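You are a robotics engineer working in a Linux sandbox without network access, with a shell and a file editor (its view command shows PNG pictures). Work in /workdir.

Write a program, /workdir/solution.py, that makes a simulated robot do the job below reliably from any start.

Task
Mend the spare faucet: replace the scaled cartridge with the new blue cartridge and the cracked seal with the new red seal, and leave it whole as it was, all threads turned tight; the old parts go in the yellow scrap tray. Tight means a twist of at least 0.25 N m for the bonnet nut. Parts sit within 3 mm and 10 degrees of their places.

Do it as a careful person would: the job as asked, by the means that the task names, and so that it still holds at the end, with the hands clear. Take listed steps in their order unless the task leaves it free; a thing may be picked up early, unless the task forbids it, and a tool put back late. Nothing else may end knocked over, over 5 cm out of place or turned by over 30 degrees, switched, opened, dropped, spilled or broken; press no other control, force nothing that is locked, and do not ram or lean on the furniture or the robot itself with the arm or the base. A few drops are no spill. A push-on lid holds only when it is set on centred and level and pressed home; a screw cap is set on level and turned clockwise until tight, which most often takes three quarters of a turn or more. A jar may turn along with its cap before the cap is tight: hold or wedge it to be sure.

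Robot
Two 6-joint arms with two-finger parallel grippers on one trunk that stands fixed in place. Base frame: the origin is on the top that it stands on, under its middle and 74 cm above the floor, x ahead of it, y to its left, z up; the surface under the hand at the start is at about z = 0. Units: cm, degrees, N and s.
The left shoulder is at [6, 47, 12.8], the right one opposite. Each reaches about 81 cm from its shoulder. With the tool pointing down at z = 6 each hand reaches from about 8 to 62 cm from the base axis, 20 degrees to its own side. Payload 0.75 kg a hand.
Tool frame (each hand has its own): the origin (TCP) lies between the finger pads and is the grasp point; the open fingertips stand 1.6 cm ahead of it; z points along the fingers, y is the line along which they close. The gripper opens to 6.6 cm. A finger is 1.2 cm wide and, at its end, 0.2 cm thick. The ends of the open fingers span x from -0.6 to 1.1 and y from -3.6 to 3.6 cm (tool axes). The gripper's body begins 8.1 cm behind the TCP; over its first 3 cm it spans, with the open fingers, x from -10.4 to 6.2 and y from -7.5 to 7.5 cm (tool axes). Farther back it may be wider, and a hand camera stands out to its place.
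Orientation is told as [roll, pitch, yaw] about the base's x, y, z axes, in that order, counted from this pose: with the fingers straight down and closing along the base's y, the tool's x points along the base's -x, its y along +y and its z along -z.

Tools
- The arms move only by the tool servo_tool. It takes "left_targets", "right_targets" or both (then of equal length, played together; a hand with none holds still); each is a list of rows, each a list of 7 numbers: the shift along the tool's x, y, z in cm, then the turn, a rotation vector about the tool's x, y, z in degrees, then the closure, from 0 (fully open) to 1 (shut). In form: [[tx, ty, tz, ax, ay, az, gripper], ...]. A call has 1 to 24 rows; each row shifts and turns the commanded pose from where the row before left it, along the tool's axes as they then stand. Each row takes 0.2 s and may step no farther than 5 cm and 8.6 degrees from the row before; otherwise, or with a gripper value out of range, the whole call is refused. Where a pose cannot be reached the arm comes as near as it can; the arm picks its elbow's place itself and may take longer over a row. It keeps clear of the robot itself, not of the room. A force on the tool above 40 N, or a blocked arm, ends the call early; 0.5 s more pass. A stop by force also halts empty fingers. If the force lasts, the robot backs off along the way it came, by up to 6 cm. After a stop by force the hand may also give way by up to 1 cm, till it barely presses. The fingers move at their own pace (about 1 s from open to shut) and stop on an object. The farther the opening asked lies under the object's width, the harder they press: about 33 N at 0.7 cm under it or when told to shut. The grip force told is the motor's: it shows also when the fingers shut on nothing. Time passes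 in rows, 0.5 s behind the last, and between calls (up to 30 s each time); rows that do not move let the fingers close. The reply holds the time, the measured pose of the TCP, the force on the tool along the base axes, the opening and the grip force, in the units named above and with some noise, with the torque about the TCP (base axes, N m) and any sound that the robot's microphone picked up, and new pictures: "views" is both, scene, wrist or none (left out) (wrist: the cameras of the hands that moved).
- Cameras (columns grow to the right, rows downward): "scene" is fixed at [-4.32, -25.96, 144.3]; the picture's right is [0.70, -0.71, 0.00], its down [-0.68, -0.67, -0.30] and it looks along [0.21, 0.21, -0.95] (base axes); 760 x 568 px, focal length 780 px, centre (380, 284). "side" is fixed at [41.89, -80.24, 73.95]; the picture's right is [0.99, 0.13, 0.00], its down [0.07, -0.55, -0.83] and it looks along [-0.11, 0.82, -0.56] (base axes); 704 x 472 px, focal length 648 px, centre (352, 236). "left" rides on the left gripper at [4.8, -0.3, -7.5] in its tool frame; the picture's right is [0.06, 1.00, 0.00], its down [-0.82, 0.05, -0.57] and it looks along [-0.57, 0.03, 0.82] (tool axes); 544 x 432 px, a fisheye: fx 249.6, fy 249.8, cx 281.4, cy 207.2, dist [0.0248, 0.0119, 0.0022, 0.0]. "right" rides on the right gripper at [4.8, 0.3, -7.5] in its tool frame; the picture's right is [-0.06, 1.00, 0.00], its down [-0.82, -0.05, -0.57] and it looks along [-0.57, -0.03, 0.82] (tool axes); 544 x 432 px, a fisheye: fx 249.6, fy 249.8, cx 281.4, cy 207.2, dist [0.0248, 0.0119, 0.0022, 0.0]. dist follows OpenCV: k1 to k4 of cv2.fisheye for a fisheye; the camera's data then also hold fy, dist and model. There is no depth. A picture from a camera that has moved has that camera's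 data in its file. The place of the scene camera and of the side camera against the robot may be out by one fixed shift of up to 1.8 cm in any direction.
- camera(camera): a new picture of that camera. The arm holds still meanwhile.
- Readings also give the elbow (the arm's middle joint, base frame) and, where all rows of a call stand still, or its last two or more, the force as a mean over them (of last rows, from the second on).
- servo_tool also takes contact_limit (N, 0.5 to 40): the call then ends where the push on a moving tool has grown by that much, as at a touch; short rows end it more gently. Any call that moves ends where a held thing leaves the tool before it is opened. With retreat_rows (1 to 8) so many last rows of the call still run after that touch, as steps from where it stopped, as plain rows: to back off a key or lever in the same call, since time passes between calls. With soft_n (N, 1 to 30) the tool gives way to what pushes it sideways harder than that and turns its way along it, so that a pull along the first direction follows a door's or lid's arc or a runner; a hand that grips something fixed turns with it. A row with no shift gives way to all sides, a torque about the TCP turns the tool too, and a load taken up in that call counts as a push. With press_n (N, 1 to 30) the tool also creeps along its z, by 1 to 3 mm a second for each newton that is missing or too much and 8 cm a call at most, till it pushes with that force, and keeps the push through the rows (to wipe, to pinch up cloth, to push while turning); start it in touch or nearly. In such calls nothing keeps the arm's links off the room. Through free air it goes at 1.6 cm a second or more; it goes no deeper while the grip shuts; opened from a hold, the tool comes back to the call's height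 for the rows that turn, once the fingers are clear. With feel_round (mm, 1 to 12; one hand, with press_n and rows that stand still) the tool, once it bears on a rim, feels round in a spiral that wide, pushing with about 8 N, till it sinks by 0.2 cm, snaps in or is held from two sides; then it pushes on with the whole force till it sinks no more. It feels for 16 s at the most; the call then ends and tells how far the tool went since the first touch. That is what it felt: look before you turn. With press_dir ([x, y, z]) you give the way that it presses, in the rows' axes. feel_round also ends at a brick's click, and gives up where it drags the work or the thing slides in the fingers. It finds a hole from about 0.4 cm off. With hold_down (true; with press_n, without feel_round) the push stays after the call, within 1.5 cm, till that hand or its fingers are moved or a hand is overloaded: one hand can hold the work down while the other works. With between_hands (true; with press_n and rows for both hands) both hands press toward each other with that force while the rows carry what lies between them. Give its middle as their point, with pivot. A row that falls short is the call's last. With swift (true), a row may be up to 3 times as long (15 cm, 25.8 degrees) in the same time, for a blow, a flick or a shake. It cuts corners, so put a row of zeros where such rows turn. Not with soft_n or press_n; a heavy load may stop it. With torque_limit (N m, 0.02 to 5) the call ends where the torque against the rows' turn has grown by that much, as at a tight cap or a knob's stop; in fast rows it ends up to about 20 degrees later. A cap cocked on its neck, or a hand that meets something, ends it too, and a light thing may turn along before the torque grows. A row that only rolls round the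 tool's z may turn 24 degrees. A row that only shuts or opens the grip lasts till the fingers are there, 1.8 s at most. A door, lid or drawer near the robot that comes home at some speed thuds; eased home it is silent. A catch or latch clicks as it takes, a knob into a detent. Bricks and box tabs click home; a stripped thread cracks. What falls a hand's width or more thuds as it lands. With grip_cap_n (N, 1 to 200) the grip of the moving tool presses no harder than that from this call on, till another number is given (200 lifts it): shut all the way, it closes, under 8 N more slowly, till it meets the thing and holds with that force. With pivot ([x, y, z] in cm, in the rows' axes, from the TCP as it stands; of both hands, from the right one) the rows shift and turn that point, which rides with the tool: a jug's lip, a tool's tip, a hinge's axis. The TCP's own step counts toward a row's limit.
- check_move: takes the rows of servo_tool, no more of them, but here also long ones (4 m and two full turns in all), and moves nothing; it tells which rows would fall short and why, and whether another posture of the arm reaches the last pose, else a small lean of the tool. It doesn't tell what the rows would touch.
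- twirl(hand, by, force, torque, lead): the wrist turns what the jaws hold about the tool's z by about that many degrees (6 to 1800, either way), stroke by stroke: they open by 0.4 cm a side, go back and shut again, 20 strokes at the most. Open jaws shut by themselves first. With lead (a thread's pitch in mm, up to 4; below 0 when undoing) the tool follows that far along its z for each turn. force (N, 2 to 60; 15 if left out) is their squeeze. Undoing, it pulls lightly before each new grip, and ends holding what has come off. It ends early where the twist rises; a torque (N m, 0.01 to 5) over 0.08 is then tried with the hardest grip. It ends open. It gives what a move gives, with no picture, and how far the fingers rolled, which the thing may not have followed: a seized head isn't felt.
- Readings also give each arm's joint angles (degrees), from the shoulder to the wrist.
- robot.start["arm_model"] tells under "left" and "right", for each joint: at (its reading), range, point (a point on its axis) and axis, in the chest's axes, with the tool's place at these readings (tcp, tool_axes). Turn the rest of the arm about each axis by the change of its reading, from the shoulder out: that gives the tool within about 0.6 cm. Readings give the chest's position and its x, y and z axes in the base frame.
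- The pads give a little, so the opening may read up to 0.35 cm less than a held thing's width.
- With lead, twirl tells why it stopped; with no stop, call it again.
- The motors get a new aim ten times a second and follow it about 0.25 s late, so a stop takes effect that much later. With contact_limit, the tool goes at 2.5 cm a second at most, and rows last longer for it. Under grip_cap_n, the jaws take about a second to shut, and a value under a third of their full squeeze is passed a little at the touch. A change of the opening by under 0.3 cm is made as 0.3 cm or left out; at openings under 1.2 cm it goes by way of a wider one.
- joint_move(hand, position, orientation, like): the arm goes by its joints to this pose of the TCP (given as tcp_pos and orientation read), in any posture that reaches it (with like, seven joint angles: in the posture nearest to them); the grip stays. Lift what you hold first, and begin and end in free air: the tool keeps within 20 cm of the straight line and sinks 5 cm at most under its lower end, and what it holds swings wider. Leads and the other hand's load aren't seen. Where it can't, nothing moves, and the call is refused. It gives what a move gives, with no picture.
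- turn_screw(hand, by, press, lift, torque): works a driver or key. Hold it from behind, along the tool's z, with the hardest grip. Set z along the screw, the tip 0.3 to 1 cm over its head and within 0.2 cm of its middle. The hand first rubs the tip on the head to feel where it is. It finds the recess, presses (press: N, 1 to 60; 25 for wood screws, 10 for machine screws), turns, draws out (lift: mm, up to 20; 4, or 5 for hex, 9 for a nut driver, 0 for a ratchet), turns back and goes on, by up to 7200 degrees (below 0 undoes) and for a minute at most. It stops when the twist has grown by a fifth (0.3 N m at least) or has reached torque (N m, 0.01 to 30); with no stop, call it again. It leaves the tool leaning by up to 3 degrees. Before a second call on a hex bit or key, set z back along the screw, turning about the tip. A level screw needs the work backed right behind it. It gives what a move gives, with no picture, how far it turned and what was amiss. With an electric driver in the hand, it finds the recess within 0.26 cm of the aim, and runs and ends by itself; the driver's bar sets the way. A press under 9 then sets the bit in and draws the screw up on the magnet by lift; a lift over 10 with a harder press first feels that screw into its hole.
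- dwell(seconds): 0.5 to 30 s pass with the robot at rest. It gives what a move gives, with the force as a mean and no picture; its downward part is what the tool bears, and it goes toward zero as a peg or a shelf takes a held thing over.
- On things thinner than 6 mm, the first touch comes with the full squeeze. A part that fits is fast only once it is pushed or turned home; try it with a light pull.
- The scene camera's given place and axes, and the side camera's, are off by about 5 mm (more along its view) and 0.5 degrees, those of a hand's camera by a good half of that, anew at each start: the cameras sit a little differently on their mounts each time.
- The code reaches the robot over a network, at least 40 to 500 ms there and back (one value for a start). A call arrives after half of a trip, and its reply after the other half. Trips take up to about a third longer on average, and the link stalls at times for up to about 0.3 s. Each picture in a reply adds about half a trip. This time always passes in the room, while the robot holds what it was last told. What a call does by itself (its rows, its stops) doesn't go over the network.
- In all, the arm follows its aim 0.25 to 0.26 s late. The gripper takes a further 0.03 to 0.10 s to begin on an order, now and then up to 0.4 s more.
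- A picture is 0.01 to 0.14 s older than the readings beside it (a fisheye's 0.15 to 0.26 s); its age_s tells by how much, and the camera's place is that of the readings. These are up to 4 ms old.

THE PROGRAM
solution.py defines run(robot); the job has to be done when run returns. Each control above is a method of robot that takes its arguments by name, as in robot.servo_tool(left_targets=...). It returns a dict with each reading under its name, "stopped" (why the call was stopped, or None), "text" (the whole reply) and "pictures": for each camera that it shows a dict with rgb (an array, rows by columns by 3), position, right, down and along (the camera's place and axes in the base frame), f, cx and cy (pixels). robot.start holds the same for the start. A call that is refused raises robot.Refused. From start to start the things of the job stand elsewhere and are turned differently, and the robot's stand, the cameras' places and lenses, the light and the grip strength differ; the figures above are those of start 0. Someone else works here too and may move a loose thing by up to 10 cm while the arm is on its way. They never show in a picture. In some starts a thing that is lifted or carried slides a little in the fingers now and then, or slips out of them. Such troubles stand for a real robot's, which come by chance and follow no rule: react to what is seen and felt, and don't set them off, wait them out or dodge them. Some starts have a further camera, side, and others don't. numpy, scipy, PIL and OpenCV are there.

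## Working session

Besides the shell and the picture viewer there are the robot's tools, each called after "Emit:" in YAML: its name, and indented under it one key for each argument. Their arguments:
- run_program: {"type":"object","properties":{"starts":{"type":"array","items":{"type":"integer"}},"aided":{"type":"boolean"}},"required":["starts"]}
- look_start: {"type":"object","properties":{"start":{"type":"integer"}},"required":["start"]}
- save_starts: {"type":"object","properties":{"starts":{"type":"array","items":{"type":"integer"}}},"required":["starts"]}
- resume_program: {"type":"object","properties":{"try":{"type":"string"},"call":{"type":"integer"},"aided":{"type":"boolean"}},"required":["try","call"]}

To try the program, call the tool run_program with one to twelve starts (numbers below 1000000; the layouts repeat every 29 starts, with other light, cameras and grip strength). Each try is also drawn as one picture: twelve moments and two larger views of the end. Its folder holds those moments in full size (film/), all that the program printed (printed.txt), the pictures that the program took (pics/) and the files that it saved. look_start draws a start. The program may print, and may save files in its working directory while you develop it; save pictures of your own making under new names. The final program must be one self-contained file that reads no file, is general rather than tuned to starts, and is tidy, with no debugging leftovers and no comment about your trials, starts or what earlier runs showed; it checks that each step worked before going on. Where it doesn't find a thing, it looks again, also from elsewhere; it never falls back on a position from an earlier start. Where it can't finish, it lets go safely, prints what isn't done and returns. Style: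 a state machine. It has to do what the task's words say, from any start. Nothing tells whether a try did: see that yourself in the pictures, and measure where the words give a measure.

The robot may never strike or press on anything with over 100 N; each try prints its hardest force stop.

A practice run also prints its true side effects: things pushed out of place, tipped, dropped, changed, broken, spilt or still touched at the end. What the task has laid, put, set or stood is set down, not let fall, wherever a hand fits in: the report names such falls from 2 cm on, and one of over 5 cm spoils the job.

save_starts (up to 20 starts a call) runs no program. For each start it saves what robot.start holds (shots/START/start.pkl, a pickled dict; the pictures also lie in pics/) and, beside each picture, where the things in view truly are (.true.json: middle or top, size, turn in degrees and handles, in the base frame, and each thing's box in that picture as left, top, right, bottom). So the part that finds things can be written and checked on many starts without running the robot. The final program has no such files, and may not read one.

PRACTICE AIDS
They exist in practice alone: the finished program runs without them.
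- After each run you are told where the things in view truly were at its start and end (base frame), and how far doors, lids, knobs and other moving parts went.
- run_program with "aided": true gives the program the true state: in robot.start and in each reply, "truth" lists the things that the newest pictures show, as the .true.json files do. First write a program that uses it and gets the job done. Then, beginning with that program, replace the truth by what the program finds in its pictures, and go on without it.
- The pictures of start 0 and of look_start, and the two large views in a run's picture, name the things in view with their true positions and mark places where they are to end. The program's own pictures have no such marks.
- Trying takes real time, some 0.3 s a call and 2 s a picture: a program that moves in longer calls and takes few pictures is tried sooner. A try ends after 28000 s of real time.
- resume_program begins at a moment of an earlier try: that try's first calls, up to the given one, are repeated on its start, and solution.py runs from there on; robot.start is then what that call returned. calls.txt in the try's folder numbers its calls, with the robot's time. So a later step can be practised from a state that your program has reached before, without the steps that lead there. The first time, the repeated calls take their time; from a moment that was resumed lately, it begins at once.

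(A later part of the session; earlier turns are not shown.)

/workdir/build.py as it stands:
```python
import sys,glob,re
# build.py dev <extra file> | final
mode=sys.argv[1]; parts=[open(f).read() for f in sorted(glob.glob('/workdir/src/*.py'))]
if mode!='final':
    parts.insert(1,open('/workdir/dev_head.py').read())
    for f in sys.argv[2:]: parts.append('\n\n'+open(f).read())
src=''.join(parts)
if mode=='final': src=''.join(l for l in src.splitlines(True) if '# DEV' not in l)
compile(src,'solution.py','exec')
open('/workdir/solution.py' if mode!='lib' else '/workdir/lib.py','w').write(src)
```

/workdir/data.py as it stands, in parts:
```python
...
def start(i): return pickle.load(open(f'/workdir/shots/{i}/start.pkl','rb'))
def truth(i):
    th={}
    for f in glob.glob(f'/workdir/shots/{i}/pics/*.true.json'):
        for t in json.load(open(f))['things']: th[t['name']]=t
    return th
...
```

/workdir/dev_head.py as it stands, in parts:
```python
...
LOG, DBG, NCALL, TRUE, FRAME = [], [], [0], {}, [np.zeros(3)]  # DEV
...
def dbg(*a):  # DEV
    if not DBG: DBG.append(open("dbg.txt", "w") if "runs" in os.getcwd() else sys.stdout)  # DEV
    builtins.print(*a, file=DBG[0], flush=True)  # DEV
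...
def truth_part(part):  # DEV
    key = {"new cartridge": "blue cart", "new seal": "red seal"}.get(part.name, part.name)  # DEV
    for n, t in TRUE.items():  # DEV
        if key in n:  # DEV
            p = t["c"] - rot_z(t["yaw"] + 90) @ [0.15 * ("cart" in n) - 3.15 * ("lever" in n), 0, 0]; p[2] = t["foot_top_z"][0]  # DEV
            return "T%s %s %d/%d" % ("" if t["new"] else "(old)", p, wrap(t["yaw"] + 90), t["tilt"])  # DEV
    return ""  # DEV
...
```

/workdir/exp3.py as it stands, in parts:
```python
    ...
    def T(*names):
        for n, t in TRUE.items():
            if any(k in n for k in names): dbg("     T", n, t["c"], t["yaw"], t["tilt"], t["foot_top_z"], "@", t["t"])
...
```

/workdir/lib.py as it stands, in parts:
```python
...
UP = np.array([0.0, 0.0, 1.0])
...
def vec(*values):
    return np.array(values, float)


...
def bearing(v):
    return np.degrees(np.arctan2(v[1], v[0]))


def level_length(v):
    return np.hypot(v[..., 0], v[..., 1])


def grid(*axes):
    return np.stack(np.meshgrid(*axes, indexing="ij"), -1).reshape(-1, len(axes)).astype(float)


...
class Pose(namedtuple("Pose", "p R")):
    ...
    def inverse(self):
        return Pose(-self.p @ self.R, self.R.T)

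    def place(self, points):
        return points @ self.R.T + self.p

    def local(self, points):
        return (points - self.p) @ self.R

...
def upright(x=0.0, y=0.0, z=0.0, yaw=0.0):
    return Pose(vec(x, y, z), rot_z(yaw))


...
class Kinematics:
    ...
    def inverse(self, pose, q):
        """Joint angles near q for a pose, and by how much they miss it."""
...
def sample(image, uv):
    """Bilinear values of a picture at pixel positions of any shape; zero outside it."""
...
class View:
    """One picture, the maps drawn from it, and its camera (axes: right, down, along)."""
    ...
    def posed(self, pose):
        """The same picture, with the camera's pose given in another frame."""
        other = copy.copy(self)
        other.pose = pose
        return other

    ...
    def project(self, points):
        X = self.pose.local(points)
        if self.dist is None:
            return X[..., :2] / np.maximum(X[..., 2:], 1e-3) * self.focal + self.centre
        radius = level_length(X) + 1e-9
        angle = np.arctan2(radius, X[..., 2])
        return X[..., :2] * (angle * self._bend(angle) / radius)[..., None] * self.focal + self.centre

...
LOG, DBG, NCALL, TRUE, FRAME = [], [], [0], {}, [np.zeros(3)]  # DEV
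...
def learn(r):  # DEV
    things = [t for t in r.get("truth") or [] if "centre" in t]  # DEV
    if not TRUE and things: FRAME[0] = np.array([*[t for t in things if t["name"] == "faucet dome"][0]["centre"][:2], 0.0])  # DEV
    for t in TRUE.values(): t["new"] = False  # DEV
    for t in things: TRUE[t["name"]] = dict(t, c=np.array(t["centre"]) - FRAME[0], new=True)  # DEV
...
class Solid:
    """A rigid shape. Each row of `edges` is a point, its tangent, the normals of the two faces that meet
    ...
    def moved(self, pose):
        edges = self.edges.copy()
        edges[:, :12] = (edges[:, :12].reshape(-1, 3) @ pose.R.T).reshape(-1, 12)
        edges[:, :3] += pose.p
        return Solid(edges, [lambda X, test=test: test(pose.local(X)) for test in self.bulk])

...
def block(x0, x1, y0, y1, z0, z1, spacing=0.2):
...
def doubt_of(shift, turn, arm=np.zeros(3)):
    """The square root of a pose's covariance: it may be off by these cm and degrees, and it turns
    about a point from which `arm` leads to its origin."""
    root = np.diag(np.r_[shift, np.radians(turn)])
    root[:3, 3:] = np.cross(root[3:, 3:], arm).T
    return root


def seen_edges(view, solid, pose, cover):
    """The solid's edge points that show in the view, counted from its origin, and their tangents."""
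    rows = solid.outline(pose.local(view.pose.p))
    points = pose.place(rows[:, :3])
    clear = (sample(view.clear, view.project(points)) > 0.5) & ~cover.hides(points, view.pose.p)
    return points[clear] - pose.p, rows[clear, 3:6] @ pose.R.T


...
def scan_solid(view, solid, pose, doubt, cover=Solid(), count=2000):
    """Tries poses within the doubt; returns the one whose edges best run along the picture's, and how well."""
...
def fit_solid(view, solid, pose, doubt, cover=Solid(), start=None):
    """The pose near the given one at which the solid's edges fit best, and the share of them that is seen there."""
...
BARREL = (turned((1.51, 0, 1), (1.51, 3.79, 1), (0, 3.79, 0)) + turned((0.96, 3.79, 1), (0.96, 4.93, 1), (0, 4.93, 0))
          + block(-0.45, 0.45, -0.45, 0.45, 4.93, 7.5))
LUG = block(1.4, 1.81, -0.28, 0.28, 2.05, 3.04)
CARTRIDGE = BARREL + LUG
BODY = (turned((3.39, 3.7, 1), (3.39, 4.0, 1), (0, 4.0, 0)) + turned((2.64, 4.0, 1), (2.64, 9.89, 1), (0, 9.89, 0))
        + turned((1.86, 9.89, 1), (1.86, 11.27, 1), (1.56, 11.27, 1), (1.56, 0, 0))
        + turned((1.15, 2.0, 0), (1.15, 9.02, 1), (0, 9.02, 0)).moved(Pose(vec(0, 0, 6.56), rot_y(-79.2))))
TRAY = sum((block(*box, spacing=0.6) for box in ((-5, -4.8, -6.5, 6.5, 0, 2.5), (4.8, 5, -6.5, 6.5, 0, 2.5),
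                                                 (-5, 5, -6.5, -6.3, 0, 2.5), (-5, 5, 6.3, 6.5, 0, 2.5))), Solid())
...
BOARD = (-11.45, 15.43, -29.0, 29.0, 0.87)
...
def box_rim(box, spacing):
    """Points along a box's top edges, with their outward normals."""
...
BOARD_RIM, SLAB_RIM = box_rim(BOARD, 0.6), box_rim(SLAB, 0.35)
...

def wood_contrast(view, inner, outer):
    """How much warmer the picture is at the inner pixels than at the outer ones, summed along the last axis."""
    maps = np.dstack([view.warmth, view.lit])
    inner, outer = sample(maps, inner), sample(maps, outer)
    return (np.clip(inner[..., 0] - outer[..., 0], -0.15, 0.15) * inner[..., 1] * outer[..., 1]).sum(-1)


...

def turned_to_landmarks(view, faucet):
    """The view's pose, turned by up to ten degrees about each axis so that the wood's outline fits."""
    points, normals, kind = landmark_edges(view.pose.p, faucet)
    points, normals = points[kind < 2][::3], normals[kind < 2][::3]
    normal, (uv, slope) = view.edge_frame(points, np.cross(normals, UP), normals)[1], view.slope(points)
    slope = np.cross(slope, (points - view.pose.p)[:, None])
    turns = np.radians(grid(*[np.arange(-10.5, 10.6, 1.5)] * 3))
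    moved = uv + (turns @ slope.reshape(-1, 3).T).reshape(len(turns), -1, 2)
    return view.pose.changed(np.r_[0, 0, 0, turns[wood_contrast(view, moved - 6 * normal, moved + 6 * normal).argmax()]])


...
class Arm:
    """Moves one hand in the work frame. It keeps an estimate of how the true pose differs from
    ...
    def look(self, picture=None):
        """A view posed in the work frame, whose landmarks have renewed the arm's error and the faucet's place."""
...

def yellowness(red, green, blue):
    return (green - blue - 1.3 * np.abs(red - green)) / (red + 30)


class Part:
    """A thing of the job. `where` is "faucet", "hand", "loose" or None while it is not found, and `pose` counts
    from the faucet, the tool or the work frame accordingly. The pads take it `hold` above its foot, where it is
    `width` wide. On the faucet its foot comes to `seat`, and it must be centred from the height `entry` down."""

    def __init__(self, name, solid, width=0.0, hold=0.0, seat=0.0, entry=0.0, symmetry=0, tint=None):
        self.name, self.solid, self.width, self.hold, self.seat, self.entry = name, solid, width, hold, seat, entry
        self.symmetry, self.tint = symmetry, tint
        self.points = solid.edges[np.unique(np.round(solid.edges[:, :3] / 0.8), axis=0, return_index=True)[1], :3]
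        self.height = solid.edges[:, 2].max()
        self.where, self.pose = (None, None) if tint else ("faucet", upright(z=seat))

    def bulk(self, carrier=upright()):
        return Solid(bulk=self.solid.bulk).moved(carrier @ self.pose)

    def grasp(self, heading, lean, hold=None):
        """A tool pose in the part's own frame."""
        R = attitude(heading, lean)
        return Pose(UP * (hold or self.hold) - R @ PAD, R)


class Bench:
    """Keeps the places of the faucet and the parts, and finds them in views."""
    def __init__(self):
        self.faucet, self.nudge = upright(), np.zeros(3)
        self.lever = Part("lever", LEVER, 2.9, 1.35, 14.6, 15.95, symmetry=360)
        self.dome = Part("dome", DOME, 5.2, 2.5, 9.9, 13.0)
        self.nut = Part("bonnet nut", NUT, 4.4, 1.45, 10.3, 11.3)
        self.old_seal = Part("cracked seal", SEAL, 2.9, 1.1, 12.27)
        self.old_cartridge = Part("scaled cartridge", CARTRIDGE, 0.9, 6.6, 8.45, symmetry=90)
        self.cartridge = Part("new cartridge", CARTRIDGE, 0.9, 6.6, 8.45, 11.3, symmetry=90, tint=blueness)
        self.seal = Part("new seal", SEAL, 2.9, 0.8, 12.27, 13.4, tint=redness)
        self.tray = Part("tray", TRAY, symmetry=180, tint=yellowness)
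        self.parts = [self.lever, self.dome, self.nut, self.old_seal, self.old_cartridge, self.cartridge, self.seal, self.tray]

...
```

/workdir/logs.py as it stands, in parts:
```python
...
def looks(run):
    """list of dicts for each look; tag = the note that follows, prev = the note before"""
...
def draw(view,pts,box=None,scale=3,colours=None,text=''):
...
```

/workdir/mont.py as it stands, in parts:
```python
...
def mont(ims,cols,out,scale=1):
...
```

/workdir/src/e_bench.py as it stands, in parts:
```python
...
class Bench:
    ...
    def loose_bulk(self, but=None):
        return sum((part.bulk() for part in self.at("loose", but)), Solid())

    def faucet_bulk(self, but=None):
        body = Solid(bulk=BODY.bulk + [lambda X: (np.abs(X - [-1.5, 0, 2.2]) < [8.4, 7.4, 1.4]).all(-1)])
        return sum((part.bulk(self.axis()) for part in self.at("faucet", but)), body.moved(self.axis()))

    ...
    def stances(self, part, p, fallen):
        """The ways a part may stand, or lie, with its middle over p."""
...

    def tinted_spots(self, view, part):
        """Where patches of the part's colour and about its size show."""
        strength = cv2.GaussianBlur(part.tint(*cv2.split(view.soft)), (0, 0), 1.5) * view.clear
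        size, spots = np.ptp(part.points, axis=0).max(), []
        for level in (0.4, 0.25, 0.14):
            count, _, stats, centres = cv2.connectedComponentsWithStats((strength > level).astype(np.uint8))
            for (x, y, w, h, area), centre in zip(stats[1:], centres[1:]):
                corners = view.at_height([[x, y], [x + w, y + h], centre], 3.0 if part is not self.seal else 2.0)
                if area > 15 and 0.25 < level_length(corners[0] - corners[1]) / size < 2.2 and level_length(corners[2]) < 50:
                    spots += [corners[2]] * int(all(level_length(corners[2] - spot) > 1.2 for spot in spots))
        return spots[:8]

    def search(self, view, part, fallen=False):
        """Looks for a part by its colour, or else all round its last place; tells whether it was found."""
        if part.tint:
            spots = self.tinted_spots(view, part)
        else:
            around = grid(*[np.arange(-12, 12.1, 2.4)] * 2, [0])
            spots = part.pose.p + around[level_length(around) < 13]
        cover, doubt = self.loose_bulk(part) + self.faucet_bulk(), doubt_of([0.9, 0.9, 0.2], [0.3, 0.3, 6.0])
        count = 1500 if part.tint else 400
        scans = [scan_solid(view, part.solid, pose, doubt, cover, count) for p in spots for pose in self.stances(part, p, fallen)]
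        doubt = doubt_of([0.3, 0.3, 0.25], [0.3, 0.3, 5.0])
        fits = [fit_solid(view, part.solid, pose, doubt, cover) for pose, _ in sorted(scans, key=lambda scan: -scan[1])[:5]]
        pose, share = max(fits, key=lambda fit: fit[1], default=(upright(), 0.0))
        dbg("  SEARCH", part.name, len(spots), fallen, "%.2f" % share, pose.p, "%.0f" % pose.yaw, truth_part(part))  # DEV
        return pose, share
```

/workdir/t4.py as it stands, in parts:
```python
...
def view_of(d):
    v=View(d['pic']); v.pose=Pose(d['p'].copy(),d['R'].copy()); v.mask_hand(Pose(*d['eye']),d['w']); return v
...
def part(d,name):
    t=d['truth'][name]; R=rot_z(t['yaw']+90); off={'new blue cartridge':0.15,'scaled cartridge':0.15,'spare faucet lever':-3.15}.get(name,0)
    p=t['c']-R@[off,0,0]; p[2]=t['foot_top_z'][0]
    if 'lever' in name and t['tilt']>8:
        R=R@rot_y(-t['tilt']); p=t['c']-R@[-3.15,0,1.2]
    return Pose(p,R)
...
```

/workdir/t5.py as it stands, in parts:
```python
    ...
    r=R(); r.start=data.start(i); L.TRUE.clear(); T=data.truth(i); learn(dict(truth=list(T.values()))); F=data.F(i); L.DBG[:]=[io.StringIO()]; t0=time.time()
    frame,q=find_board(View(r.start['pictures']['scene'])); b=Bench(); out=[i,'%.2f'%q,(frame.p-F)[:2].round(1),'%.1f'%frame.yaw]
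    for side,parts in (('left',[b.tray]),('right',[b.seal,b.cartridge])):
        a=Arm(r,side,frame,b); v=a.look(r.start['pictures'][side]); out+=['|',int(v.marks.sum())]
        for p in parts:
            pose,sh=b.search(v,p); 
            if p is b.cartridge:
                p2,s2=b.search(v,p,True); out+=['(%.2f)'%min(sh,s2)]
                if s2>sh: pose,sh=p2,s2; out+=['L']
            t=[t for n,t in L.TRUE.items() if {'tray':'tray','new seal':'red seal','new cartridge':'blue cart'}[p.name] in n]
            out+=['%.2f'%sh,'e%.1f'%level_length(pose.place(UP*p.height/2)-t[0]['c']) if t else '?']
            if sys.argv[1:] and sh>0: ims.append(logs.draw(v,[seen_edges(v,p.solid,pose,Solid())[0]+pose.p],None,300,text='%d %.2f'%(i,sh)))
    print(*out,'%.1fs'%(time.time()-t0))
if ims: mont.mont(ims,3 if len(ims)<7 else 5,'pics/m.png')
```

View /workdir/pics/m.png

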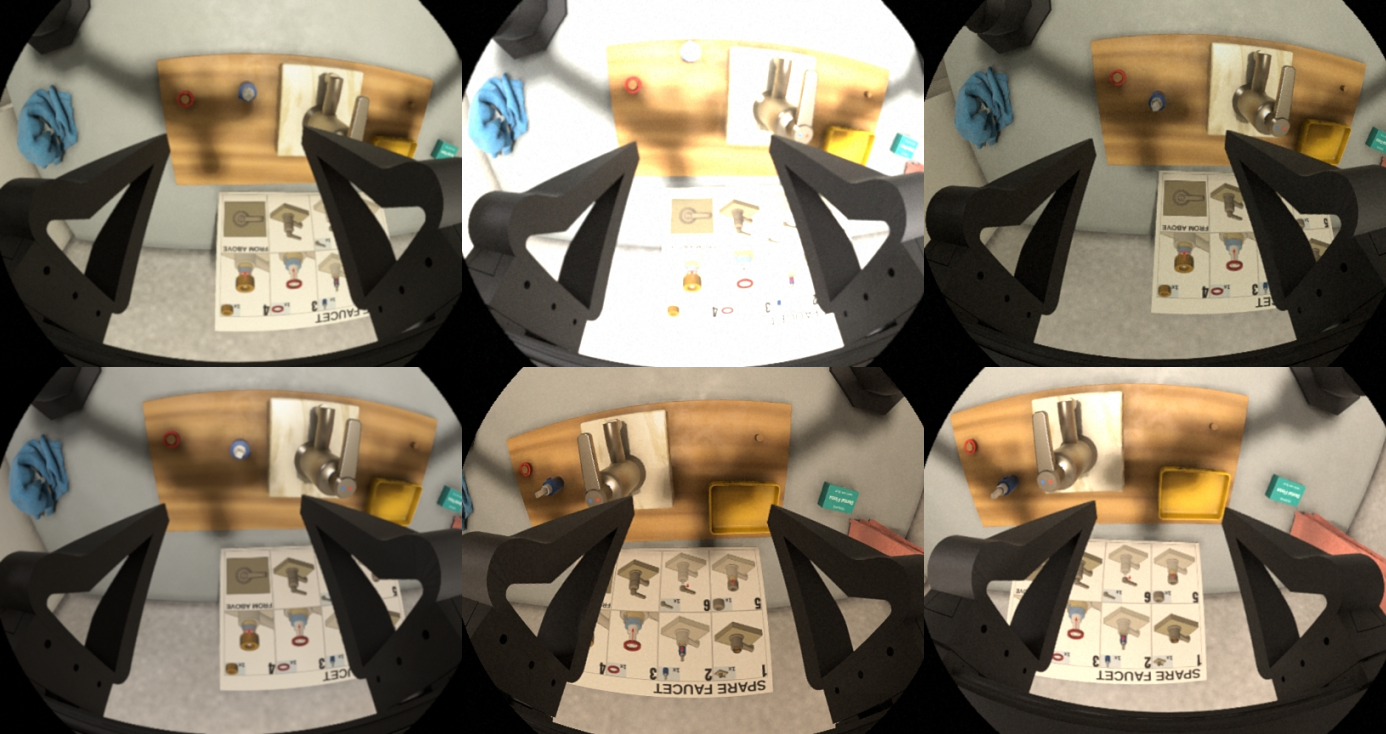

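```bash
cd /workdir; python3 - <<'E'
s=open('src/e_bench.py').read()
i=s.index('    def tinted_spots')
s=s[:i]+'''    def tinted_spots(self, view, part):
        """Where patches of about the part's size stand out by its colour, the clearest first, and by how much."""
        xs, ys, size = np.arange(-32, 17, 0.4), np.arange(-48, 48, 0.4), 2 * level_length(part.points).max() / 0.4
        cells = grid(xs, ys, [min(part.height, 2.0) + 1.0]).reshape(len(xs), len(ys), 3)
        uv = view.project(cells)
        shown = sample(view.clear, uv) > 0.9
        strength = np.where(shown, part.tint(*cv2.split(sample(view.soft, uv))), 1.0).astype(np.float32)
        window = np.ones((int(1.3 * size) | 1,) * 2, np.uint8)
        strength = cv2.GaussianBlur(cv2.morphologyEx(strength, cv2.MORPH_TOPHAT, window) * shown, (0, 0), size / 4)
        peaks = (strength == cv2.dilate(strength, window)) & (strength > 0.03)
        order = np.argsort(-strength[peaks])[:5]
        return list(zip(cells[peaks][order], strength[peaks][order]))

    def spots_round(self, part):
        around = grid(*[np.arange(-12, 12.1, 2.4)] * 2, [0])
        return [(part.pose.p + shift, 0.0) for shift in around[level_length(around) < 13]]

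    def search(self, view, part, spots, fallen=False):
        """Tries the part at each of the spots; returns the best pose, its share of edges seen and its rank."""
        cover, doubt = self.loose_bulk(part) + self.faucet_bulk(), doubt_of([0.9, 0.9, 0.2], [0.3, 0.3, 6.0])
        scans, fits = [], [(part.pose, 0.0, 0.0)]
        for p, favour in spots:
            if np.linalg.norm(p - view.pose.p) < 52:
                for pose in self.stances(part, p, fallen):
                    pose, score = scan_solid(view, part.solid, pose, doubt, cover, 400 if len(spots) > 12 else 1500)
                    scans.append((score + favour, favour, pose))
        for _, favour, pose in sorted(scans, key=lambda scan: -scan[0])[:5]:
            pose, share = fit_solid(view, part.solid, pose, doubt_of([0.3, 0.3, 0.25], [0.3, 0.3, 5.0]), cover)
            fits.append((pose, share, share + favour))
        best = max(fits, key=lambda fit: fit[2])
        dbg("  SEARCH", part.name, len(spots), fallen, "%.2f %.2f" % best[1:], best[0] and best[0].p, best[0] and round(best[0].yaw), truth_part(part))  # DEV
        return best
'''
open('src/e_bench.py','w').write(s)
s=open('t5.py').read()
s=s.replace("pose,sh=b.search(v,p); ","sp=b.tinted_spots(v,p); pose,sh,rk=b.search(v,p,sp); out+=['[%.2f %.2f]'%(sp[0][1],sp[1][1] if len(sp)>1 else 0)] if sp else []")
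s=s.replace("p2,s2=b.search(v,p,True)","p2,s2,r2=b.search(v,p,sp,True)").replace("if s2>sh:","if r2>rk:").replace("if t else '?']","if t and pose else '?']")
s=s.replace("    print(*out","    sv=View(r.start['pictures']['scene']); sv.pose=frame.inverse()@sv.pose; c=[t for n,t in L.TRUE.items() if 'blue cart' in n][0]['c']; e=[level_length(p-c)<2.5 for p,_ in b.tinted_spots(sv,b.cartridge)]; out+=['scene',e.index(True) if any(e) else '-']\n    print(*out").replace("out=[i,'%.2f'%q,(frame.p-F)[:2].round(1),'%.1f'%frame.yaw]","out=[i]").replace("out+=['|',int(v.marks.sum())]","out+=['|']").replace(",'%.1fs'%(time.time()-t0)","")
open('t5.py','w').write(s)
E
python3 build.py lib; python3 t5.py; python3 t5.py 0 7 >/dev/null
```

```text
0 | [0.15 0.14] 0.33 e0.3 | [0.26 0.11] 0.61 e0.3 [0.23 0.15] (0.49) 0.67 e0.6 scene -
1 | [0.44 0.16] 0.45 e0.2 | [0.21 0.07] 0.52 e0.1 [0.69 0.22] (0.26) 0.43 e0.3 scene -
2 | [0.25 0.13] 0.35 e0.3 | [0.23 0.16] 0.67 e0.1 [0.76 0.21] (0.31) 0.70 e0.2 scene 0
3 | [0.35 0.14] 0.38 e0.3 | [0.27 0.21] 0.37 e0.1 [0.80 0.26] (0.32) 0.81 e0.0 scene 0
4 | [0.10 0.10] 0.81 e20.6 | [0.20 0.18] 0.44 e0.0 [0.42 0.28] (0.25) L 0.64 e0.2 scene 4
5 | [0.17 0.11] 0.52 e0.6 | [0.28 0.22] 0.49 e0.2 [0.82 0.27] (0.37) 0.72 e0.2 scene 0
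6 | [0.68 0.14] 0.11 e28.5 | [0.25 0.00] 0.72 e0.2 [0.23 0.09] (0.34) 0.36 e13.1 scene 0
7 | [0.41 0.20] 0.39 e1.1 | [0.21 0.06] 0.52 e0.1 [0.63 0.22] (0.20) 0.65 e0.0 scene 0
8 | [0.43 0.12] 0.70 e22.0 | [0.33 0.22] 0.52 e0.1 [0.36 0.30] (0.16) L 0.41 e30.4 scene -
9 | [0.53 0.17] 0.40 e0.3 | [0.21 0.19] 0.74 e0.0 [0.38 0.31] (0.41) L 0.47 e19.5 scene 1
10 | [0.45 0.13] 0.54 e0.5 | [0.20 0.08] 0.63 e0.0 [0.69 0.28] (0.22) 0.65 e0.3 scene 0
11 | [0.68 0.19] 0.73 e23.7 | [0.21 0.17] 0.68 e0.1 [0.74 0.28] (0.19) 0.57 e0.3 scene 0
12 | [0.62 0.14] 0.27 e23.6 | [0.25 0.14] 0.69 e0.5 [0.27 0.20] (0.52) 0.82 e0.6 scene -
13 | [0.15 0.12] 0.43 e0.1 | [0.28 0.21] 0.55 e0.0 [0.33 0.29] (0.27) L 0.43 e39.4 scene -
14 | [0.14 0.13] 0.44 e0.1 | [0.21 0.14] 0.55 e0.1 [0.60 0.28] (0.35) 0.72 e0.2 scene 3
15 | [0.50 0.14] 0.75 e23.0 | [0.25 0.16] 0.65 e0.5 [0.64 0.16] (0.34) 0.36 e15.6 scene 2
16 | [1.13 0.16] 0.23 e37.6 | [0.20 0.09] 0.56 e11.7 [0.34 0.34] (0.24) L 0.49 e27.2 scene -
17 | [0.40 0.12] 0.37 e0.0 | [0.43 0.31] 0.46 e0.1 [0.64 0.29] (0.16) 0.34 e0.2 scene 2
18 | [0.39 0.20] 0.45 e0.2 | [0.33 0.23] 0.54 e0.1 [0.34 0.23] (0.23) L 0.73 e0.0 scene -
19 | [0.32 0.14] 0.47 e0.4 | [0.60 0.22] 0.67 e0.0 [0.74 0.31] (0.32) 0.55 e0.2 scene 0
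20 | [0.66 0.15] 0.46 e0.3 | [0.31 0.19] 0.52 e0.0 [0.64 0.29] (0.17) 0.72 e0.2 scene 1
21 | [1.02 0.16] 0.22 ? | [0.35 0.19] 0.56 e0.0 [0.39 0.37] (0.41) 0.77 e0.5 scene -
22 | [0.33 0.14] 0.36 e0.3 | [0.40 0.33] 0.54 e0.0 [0.67 0.34] (0.27) 0.56 e0.1 scene 1
23 | [0.68 0.16] 0.38 ? | [0.30 0.27] 0.56 e0.1 [0.48 0.39] (0.22) 0.63 e0.1 scene 0
24 | [0.64 0.13] 0.76 e20.7 | [0.30 0.19] 0.51 e0.1 [0.66 0.32] (0.22) 0.51 e0.2 scene 0
25 | [0.42 0.15] 0.43 e0.1 | [0.39 0.21] 0.47 e0.1 [0.93 0.34] (0.44) 0.81 e0.2 scene 0
26 | [0.30 0.13] 0.71 e23.7 | [0.20 0.06] 0.60 e0.1 [0.35 0.30] (0.31) L 0.62 e35.8 scene -
27 | [0.93 0.26] 0.54 e0.2 | [0.19 0.16] 0.58 e0.0 [0.77 0.33] (0.23) 0.66 e0.2 scene 0
28 | [0.29 0.16] 0.41 e0.0 | [0.47 0.37] 0.64 e0.0 [0.87 0.34] (0.36) 0.80 e0.4 scene 0
```

View /workdir/pics/m.png

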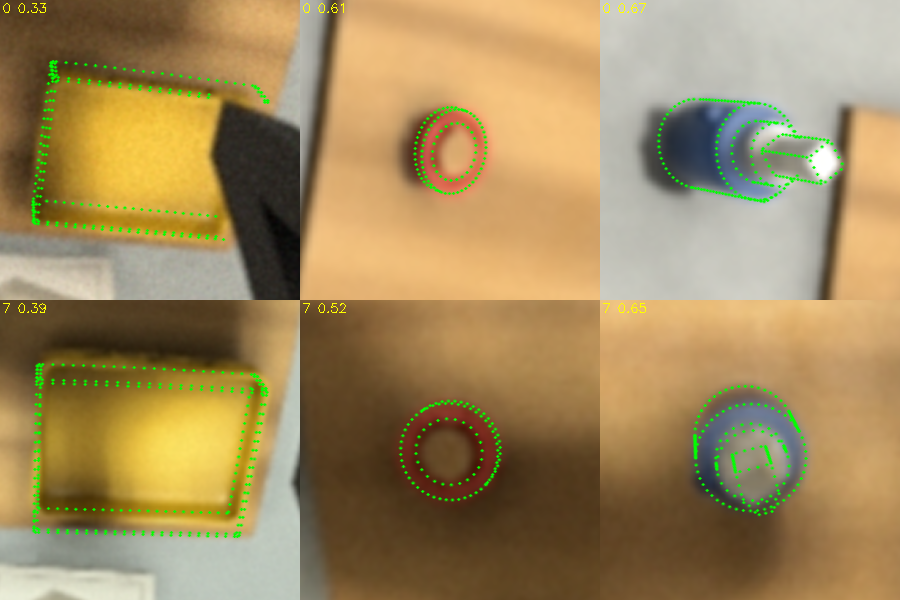

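```bash
cd /workdir; python3 - <<'E'
s=open('src/c_board.py').read()
i=s.index('def wood_contrast'); j=s.index('def turned_to_landmarks')
s=s[:i]+'''def contrast(view, shade, inner, outer):
    """How much stronger a shade is at the inner pixels than at the outer ones: the mean along the last axis, 1 at most."""
    maps = np.dstack([shade, view.lit * view.clear])
    inner, outer = sample(maps, inner), sample(maps, outer)
    return (np.clip((inner[..., 0] - outer[..., 0]) / 0.15, -1, 1) * inner[..., 1] * outer[..., 1]).mean(-1)


def place_outline(view, shade, points, normals, placings):
    """The pose, near one of the placings (x, y, yaw), at which an outline best bounds a shade, and how well."""
    def pixels(X):
        flat = (X[:, 0] + 1j * X[:, 1]) * np.exp(1j * np.radians(placings[:, 2:])) + placings[:, :1] + 1j * placings[:, 1:2]
        return view.project(np.dstack([flat.real, flat.imag, np.broadcast_to(X[:, 2], flat.shape)]))

    for margin in (1.5, 0.9, 0.5):
        score = contrast(view, shade, pixels(points - margin * normals), pixels(points + margin * normals))
        best = placings[score > score.max() - 0.01]
        best = best[np.linalg.norm(best - best.mean(0), axis=1).argmin()]
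        placings = best + margin * grid(*[np.linspace(-1.2, 1.2, 11)] * 3) * [1, 1, 60 / level_length(points).max()]
    return upright(best[0], best[1], 0, best[2]), score.max()


def find_board(view):
    """The work frame as a fixed camera sees it."""
    points, normals = np.vstack([BOARD_RIM[0], SLAB_RIM[0]])[::6], np.vstack([BOARD_RIM[1], -SLAB_RIM[1]])[::6]
    return place_outline(view, view.warmth, points, normals, grid(np.arange(15, 55, 1.5), np.arange(-30, 30, 1.5), np.arange(-20, 21, 5)))


def find_slab(view, faucet):
    """The faucet's pose, looked for widely about the given one."""
    placings = vec(*faucet.p[:2], faucet.yaw) + grid(np.arange(-12, 12.1, 1.2), np.arange(-12, 12.1, 1.2), np.arange(-32, 33, 8))
    return place_outline(view, view.warmth, SLAB_RIM[0][::4], -SLAB_RIM[1][::4], placings)


def find_tray(view):
    _, green, blue = cv2.split(view.soft)
    placings = grid(np.arange(-14, 18, 1.2), np.arange(-6, 42, 1.2), np.arange(-90, 90, 15))
    return place_outline(view, 0.6 * (green - blue) / (green + blue + 20), *box_rim((-4.8, 4.8, -6.3, 6.3, 2.8), 1.0), placings)


'''+s[j:]
s=s.replace("turns[wood_contrast(view, moved","turns[contrast(view, view.warmth, moved")
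open('src/c_board.py','w').write(s)
s=open('src/b_solids.py').read()
i=s.index('TRAY = sum'); s=s[:i]+'TRAY = block(-5, 5, -6.5, 6.5, 0, 2.5)\n'
open('src/b_solids.py','w').write(s)
s=open('src/e_bench.py').read()
i=s.index('def yellowness'); j=s.index('class Part')
s=s[:i]+s[j:]
s=s.replace('self.tray = Part("tray", TRAY, symmetry=180, tint=yellowness)','self.tray = Part("tray", TRAY)').replace('(None, None) if tint else ("faucet", upright(z=seat))','(None, None) if tint or not seat else ("faucet", upright(z=seat))')
i=s.index('    def tinted_spots')
s=s[:i]+'''    def tinted_spots(self, views, part):
        """Where small patches of the part's colour show in the views, the clearest first."""
        xs, ys, window = np.arange(-32, 17, 0.4), np.arange(-52, 14, 0.4), np.ones((13, 13), np.uint8)
        cells, total = grid(xs, ys, [2.3]).reshape(len(xs), len(ys), 3), 0
        for view in views:
            tint = np.maximum(part.tint(*cv2.split(view.soft)) - 0.03, 0) * view.clear
            strength = sample(tint, view.project(cells))
            strength = strength - 2 * cv2.dilate(cv2.morphologyEx(strength, cv2.MORPH_OPEN, window), window)
            total = total + cv2.GaussianBlur(np.maximum(strength, 0), (0, 0), 3.0)
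        peaks = (total == cv2.dilate(total, window)) & (total > 0.008)
        dbg("  spots", part.name, np.sort(total[peaks])[::-1][:4])  # DEV
        return list(cells[peaks][np.argsort(-total[peaks])[:4]])

    def search(self, view, part, centre, radius, fallen=False):
        """Tries the part all round a place; returns the best pose and the share of its edges seen there."""
        cover, doubt = self.loose_bulk(part) + self.faucet_bulk(), doubt_of([0.9, 0.9, 0.2], [0.3, 0.3, 6.0])
        around = grid(*[np.arange(-12, 12.1, 2.0)] * 2, [0])
        poses = [pose for shift in around[level_length(around) <= radius] for pose in self.stances(part, centre + shift, fallen)]
        scans = sorted((scan_solid(view, part.solid, pose, doubt, cover, 400) for pose in poses), key=lambda scan: -scan[1])
        fits = [fit_solid(view, part.solid, pose, doubt_of([0.3, 0.3, 0.25], [0.3, 0.3, 5.0]), cover) for pose, _ in scans[:6]]
        pose, share = max(fits, key=lambda fit: fit[1])
        dbg("  SEARCH", part.name, radius, fallen, "%.2f" % share, pose.p, "%.0f" % pose.yaw, truth_part(part))  # DEV
        return pose, share
'''
open('src/e_bench.py','w').write(s)
E
cat > t5.py <<'E'
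import lib as L,data,numpy as np,time,sys,mont,logs,io
from lib import *
class R: pass
for i in [int(a) for a in sys.argv[1:]] or range(29):
    r=R(); r.start=data.start(i); L.TRUE.clear(); T=data.truth(i); learn(dict(truth=list(T.values()))); F=data.F(i); L.DBG[:]=[io.StringIO()]; t0=time.time()
    frame,q=find_board(View(r.start['pictures']['scene'])); b=Bench(); out=[i,'%.2f'%q,(frame.p-F)[:2].round(1),'%.1f'%frame.yaw]
    V=[Arm(r,s,frame,b).look(r.start['pictures'][s]) for s in('left','right')]
    p,q=find_tray(V[0]); out+=['tray %.2f'%q,(p.p[:2]-[8,20.5]).round(1),'%.0f'%p.yaw]
    for s in('scene','side')[:1+i%2]: v=View(r.start['pictures'][s]); V.append(v.posed(frame.inverse()@v.pose))
    for p,k in((b.seal,'red seal'),(b.cartridge,'blue cart')):
        L.DBG[:]=[io.StringIO()]; c=[t for n,t in L.TRUE.items() if k in n][0]['c']; sp=b.tinted_spots(V,p); out+=['|',['%.0f'%level_length(x-c) for x in sp[:2]],L.DBG[0].getvalue().split('[')[1][:9]]
    print(*out)
E
python3 build.py lib; python3 t5.py | tr -d "'"
```

```text
0 0.94 [-1.1  1.2] 0.7 tray 0.48 [ 0.9 -0.4] 0 | [0] 0.3]
 | [0, 18] 0.3  0.21
1 0.74 [1.1 0.6] 0.0 tray 0.61 [-0.  -0.1] 0 | [0, 20] 0.4  0.02 | [43, 0] 0.2  0.17
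2 0.83 [-0.3  0.5] -0.4 tray 0.54 [ 0.1 -0.2] -2 | [0, 11] 0.39 0.01 | [1, 37] 0.2  0.19
3 0.77 [ 0.8 -0.2] 0.5 tray 0.61 [-0.  -0.1] -1 | [1, 19] 0.46 0.02 | [40, 1] 0.25 0.22
4 0.66 [-0.2  0. ] 0.7 tray 0.44 [-0.5 -1.8] -90 | [1, 23] 0.32 0.01 | [2, 33] 0.75 0.17
5 0.70 [0.3 0.7] -0.3 tray 0.66 [ 0.8 -0.1] 0 | [0, 13] 0.52 0.01 | [1, 38] 0.28 0.23
6 1.00 [-0.6  0.1] 0.0 tray 0.93 [0.  0.1] 0 | [0] 0.23]
 | [37, 1] 0.21 0.01
7 0.79 [0.9 0.3] 0.7 tray 0.74 [-0.  0.] 0 | [1] 0.44]
 | [39, 0] 0.31 0.19
8 0.71 [-0.1  0.9] 0.5 tray 0.59 [ 0.1 -0.1] 0 | [0, 33] 0.39 0.02 | [2, 38] 0.46 0.23
9 0.76 [-0.   0.6] 1.1 tray 0.57 [-0.  -0.1] 1 | [1, 20] 0.48 0.01 | [0, 38] 0.22 0.1 
10 0.66 [ 0. -1.] 0.3 tray 0.59 [-0.  -0.1] 1 | [0, 19] 0.38 0.02 | [35, 36] 0.38 0.29
11 0.72 [-1.7 -0.1] 0.3 tray 0.66 [-0.  -0.1] 0 | [1, 12] 0.52 0.02 | [38, 1] 0.41 0.1 
12 0.94 [-0.5 -0.9] 0.5 tray 0.84 [-0.1  0. ] 0 | [0, 14] 0.35 0.02 | [19, 1] 0.25 0.17
13 0.79 [ 0.  -0.9] 0.7 tray 0.57 [ 0.8 -0. ] 2 | [0, 36] 0.46 0.01 | [1, 39] 0.38 0.3 
14 0.80 [ 0.6 -0.9] -0.7 tray 0.47 [-0.2 -1.7] -89 | [0] 0.3]
 | [39, 38] 0.3  0.27
15 0.96 [-0.7  2.1] 0.4 tray 0.55 [-0.  -0.1] -2 | [0, 12] 0.45 0.01 | [1, 40] 0.34 0.19
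16 0.72 [-0.8  1.2] 0.7 tray 0.72 [-0.  0.] 0 | [0, 20] 0.37 0.02 | [0, 37] 0.25 0.17
17 0.70 [-1.   0.5] 0.9 tray 0.55 [-0.  -0.1] 0 | [0, 21] 0.49 0.02 | [27, 0] 0.24 0.19
18 0.66 [-0.1  1.7] 0.3 tray 0.66 [ 0.6 -0.1] 0 | [0] 0.34]
 | [2, 31] 0.81 0.19
19 0.71 [ 0.6 -0.8] 0.3 tray 0.43 [ 0.8 -1.6] -90 | [0] 0.51]
 | [40, 1] 0.35 0.08
20 0.77 [-0.4 -0.2] 0.3 tray 0.65 [-0.  0.] 0 | [0, 20] 0.37 0.02 | [0, 40] 0.16 0.11
21 0.90 [ 0.4 -1.2] -0.3 tray 0.44 [-0.6 -0.4] 1 | [0, 35] 0.38 0.01 | [18, 0] 0.56 0.39
22 0.70 [ 0.4 -0.9] -0.8 tray 0.54 [-0.  -0.1] 1 | [0, 34] 0.32 0.01 | [41, 0] 0.26 0.11
23 1.00 [0.5 0.1] -0.1 tray 0.44 [-0.6 -0.5] 0 | [0, 39] 0.35 0.02 | [34, 0] 0.36 0.14
24 0.65 [-1.4 -0.4] -0.4 tray 0.61 [-0.  -0.1] -1 | [0, 21] 0.33 0.01 | [34, 35] 0.3  0.27
25 0.84 [-0.1 -0.9] 0.4 tray 0.71 [-0.  0.] 0 | [1, 8] 0.47 0.02 | [1, 30] 0.38 0.33
26 0.79 [-0.1 -0.6] 0.3 tray 0.62 [-0.  -0.1] 0 | [0, 19] 0.37 0.02 | [36, 33] 0.15 0.08
27 0.71 [1.1 0.8] 0.1 tray 0.68 [-0.  -0.1] 0 | [0, 35] 0.42 0.02 | [0, 41] 0.38 0.25
28 0.76 [ 0.9 -2.2] 0.0 tray 0.59 [-0.  -0.1] 0 | [0, 34] 0.36 0.01 | [0, 27] 0.29 0.16
```

```bash
cd /workdir; python3 - <<'E'
s=open('src/e_bench.py').read()
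s=s.replace("np.arange(-52, 14, 0.4)","np.arange(-72, 14, 0.4)").replace("np.arange(-32, 17, 0.4)","np.arange(-32, 22, 0.4)")
s=s.replace('''            strength = strength - 2 * cv2.dilate(cv2.morphologyEx(strength, cv2.MORPH_OPEN, window), window)
            total = total + cv2.GaussianBlur(np.maximum(strength, 0), (0, 0), 3.0)
        peaks = (total == cv2.dilate(total, window)) & (total > 0.008)
''','''            total = total + cv2.GaussianBlur(strength, (0, 0), 3.0) - 3 * cv2.GaussianBlur(strength, (0, 0), 12.0)
        peaks = (total == cv2.dilate(total, window)) & (total > 0.008) & (cells[..., 0] < BOARD[1] + 1) & (cells[..., 1] > -48)
''')
open('src/e_bench.py','w').write(s)
s=open('src/b_solids.py').read()
s=s.replace("2.05, 3.04)","2.05, 3.04, spacing=0.1)")
open('src/b_solids.py','w').write(s)
E
python3 build.py lib; python3 t5.py | tr -d "'\n" | sed -E 's/[0-9]+ [01]\.[0-9]+ \[[^|]*\|/\n/g' | sed -E 's/^[^|]*\|//' | tr '\n' ';'; echo
cat > t6.py <<'E'
import lib as L,logs,numpy as np,t4,mont
from lib import *
ims=[]
for run in t4.RUNS+['006_start20','006_start22','006_start15','006_start1','006_start5']:
    n=0
    for d in logs.looks(run):
        t=d['now'].get('new blue cartridge')
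        if not t or t['tilt']>2 or 8<t['foot_top_z'][0]<9: continue
        P=t4.part(d,'new blue cartridge'); dist=np.linalg.norm(d['p']-P.p-UP*3)
        if dist>24 or n>3: continue
        v=t4.view_of(d); cover=Solid(bulk=BODY.bulk); P,sh=fit_solid(v,BARREL,P,doubt_of([.4,.4,.2],[.5,.5,2]),cover)
        if sh<.4: continue
        n+=1; out=[]
        for k in range(4):
            Q=P@upright(yaw=90*k); c=cover+Solid(bulk=BARREL.bulk).moved(P); pts,_=seen_edges(v,LUG,Q,c)
            out.append('%.2f/%d'%(scan_solid(v,LUG,Q,doubt_of([.02]*3,[.1,.1,1.5]),c,200)[1],len(pts)))
        e=P.local(v.pose.p); print(run[4:],'d%.0f az%.0f el%.0f'%(dist,bearing(e),np.degrees(np.arctan2(e[2]-2.5,level_length(e)))),*out)
        if len(ims)<12 and n%2: v.rgb=255*(v.rgb/255)**.7; u=v.project(P.p+UP*2.8); h=750/dist; ims.append(logs.draw(v,[P.place(vec([1.81,0,3.04]))],(u[0]-h,u[1]-h,2*h),110/h,text='%.0f'%bearing(e)))
mont.mont(ims,6,'pics/m.png')
E
python3 t6.py
```

```text
; [0] 0.2]; [0] 0.13]; [1] 0.15]; [1] 0.13]; [2] 0.5]; [1] 0.19]; [] ]; [0] 0.14]; [2] 0.31]; [0, 26] 0.15 0.; [0] 0.07]; [1] 0.07]; [1] 0.11]; [1, 25] 0.25 0.; [1, 24] 0.14 0.; [1, 29] 0.22 0.; [0] 0.17]; [0] 0.14]; [2, 26] 0.53 0.; [0] 0.06]; [0] 0.11]; [0] 0.26]; [0] 0.08]; [0] 0.1]; [0] 0.09]; [1] 0.28]; [1] 0.04]; [0, 24] 0.27 0.; [0] 0.21]
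start3 d24 az177 el44 0.00/0 -0.05/27 0.24/60 -0.01/27
start3 d23 az-163 el46 0.00/0 0.16/23 0.00/60 0.18/44
start3 d16 az-90 el52 0.36/27 0.00/0 -0.19/27 0.00/46
start3 d11 az-91 el49 0.40/26 0.00/0 -0.17/27 -0.00/46
start6 d24 az35 el44 0.19/58 0.25/55 0.00/0 0.00/15
start6 d23 az36 el44 0.22/58 0.25/55 0.00/0 0.00/15
start6 d24 az36 el44 0.17/58 0.26/55 0.00/0 0.00/15
start6 d24 az36 el44 0.18/58 0.26/55 0.00/0 0.00/15
start7 d22 az153 el55 0.00/0 0.18/44 0.00/0 0.00/0
start7 d24 az141 el40 0.00/0 0.00/0 0.11/58 0.00/0
start7 d22 az100 el51 0.32/26 -0.00/60 0.13/43 0.00/0
start7 d21 az100 el51 0.32/26 -0.00/60 0.08/43 0.00/0
start20 d21 az48 el53 0.18/55 0.23/55 0.00/8 0.00/2
start20 d23 az49 el57 0.18/54 0.27/55 0.00/9 0.00/3
start20 d23 az29 el41 0.18/60 0.00/0 0.00/0 0.00/18
start20 d23 az28 el45 0.21/60 0.00/13 0.00/0 0.28/20
start25 d17 az-88 el50 0.47/27 0.00/0 -0.13/27 -0.00/60
start25 d11 az-89 el45 0.41/27 0.00/0 -0.13/27 -0.01/46
start25 d12 az-91 el47 0.37/26 0.00/0 -0.13/27 0.00/46
start25 d12 az-91 el48 0.41/26 0.00/0 -0.21/27 0.00/46
start20 d21 az48 el54 0.24/54 0.22/55 0.00/8 0.00/3
start20 d24 az48 el57 0.20/54 0.23/55 0.00/9 0.00/3
start20 d23 az27 el45 0.25/60 0.00/0 0.00/0 0.30/20
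start20 d19 az-5 el54 0.21/58 0.02/26 0.00/0 -0.07/27
start22 d23 az-164 el44 0.00/0 0.00/0 0.04/60 0.27/44
start22 d23 az158 el51 0.00/0 0.05/44 0.13/58 0.23/23
start22 d20 az-162 el54 0.00/0 0.21/23 0.09/57 0.07/44
start22 d22 az159 el50 0.00/0 0.04/44 0.10/59 0.21/23
start15 d21 az-50 el56 0.12/40 0.00/2 0.00/9 0.16/55
start15 d23 az-49 el59 0.00/16 0.00/3 0.00/11 0.14/54
start15 d23 az-64 el43 0.32/54 0.00/0 0.00/0 -0.02/21
start15 d21 az-105 el52 0.41/23 0.00/0 -0.08/44 0.06/58
```

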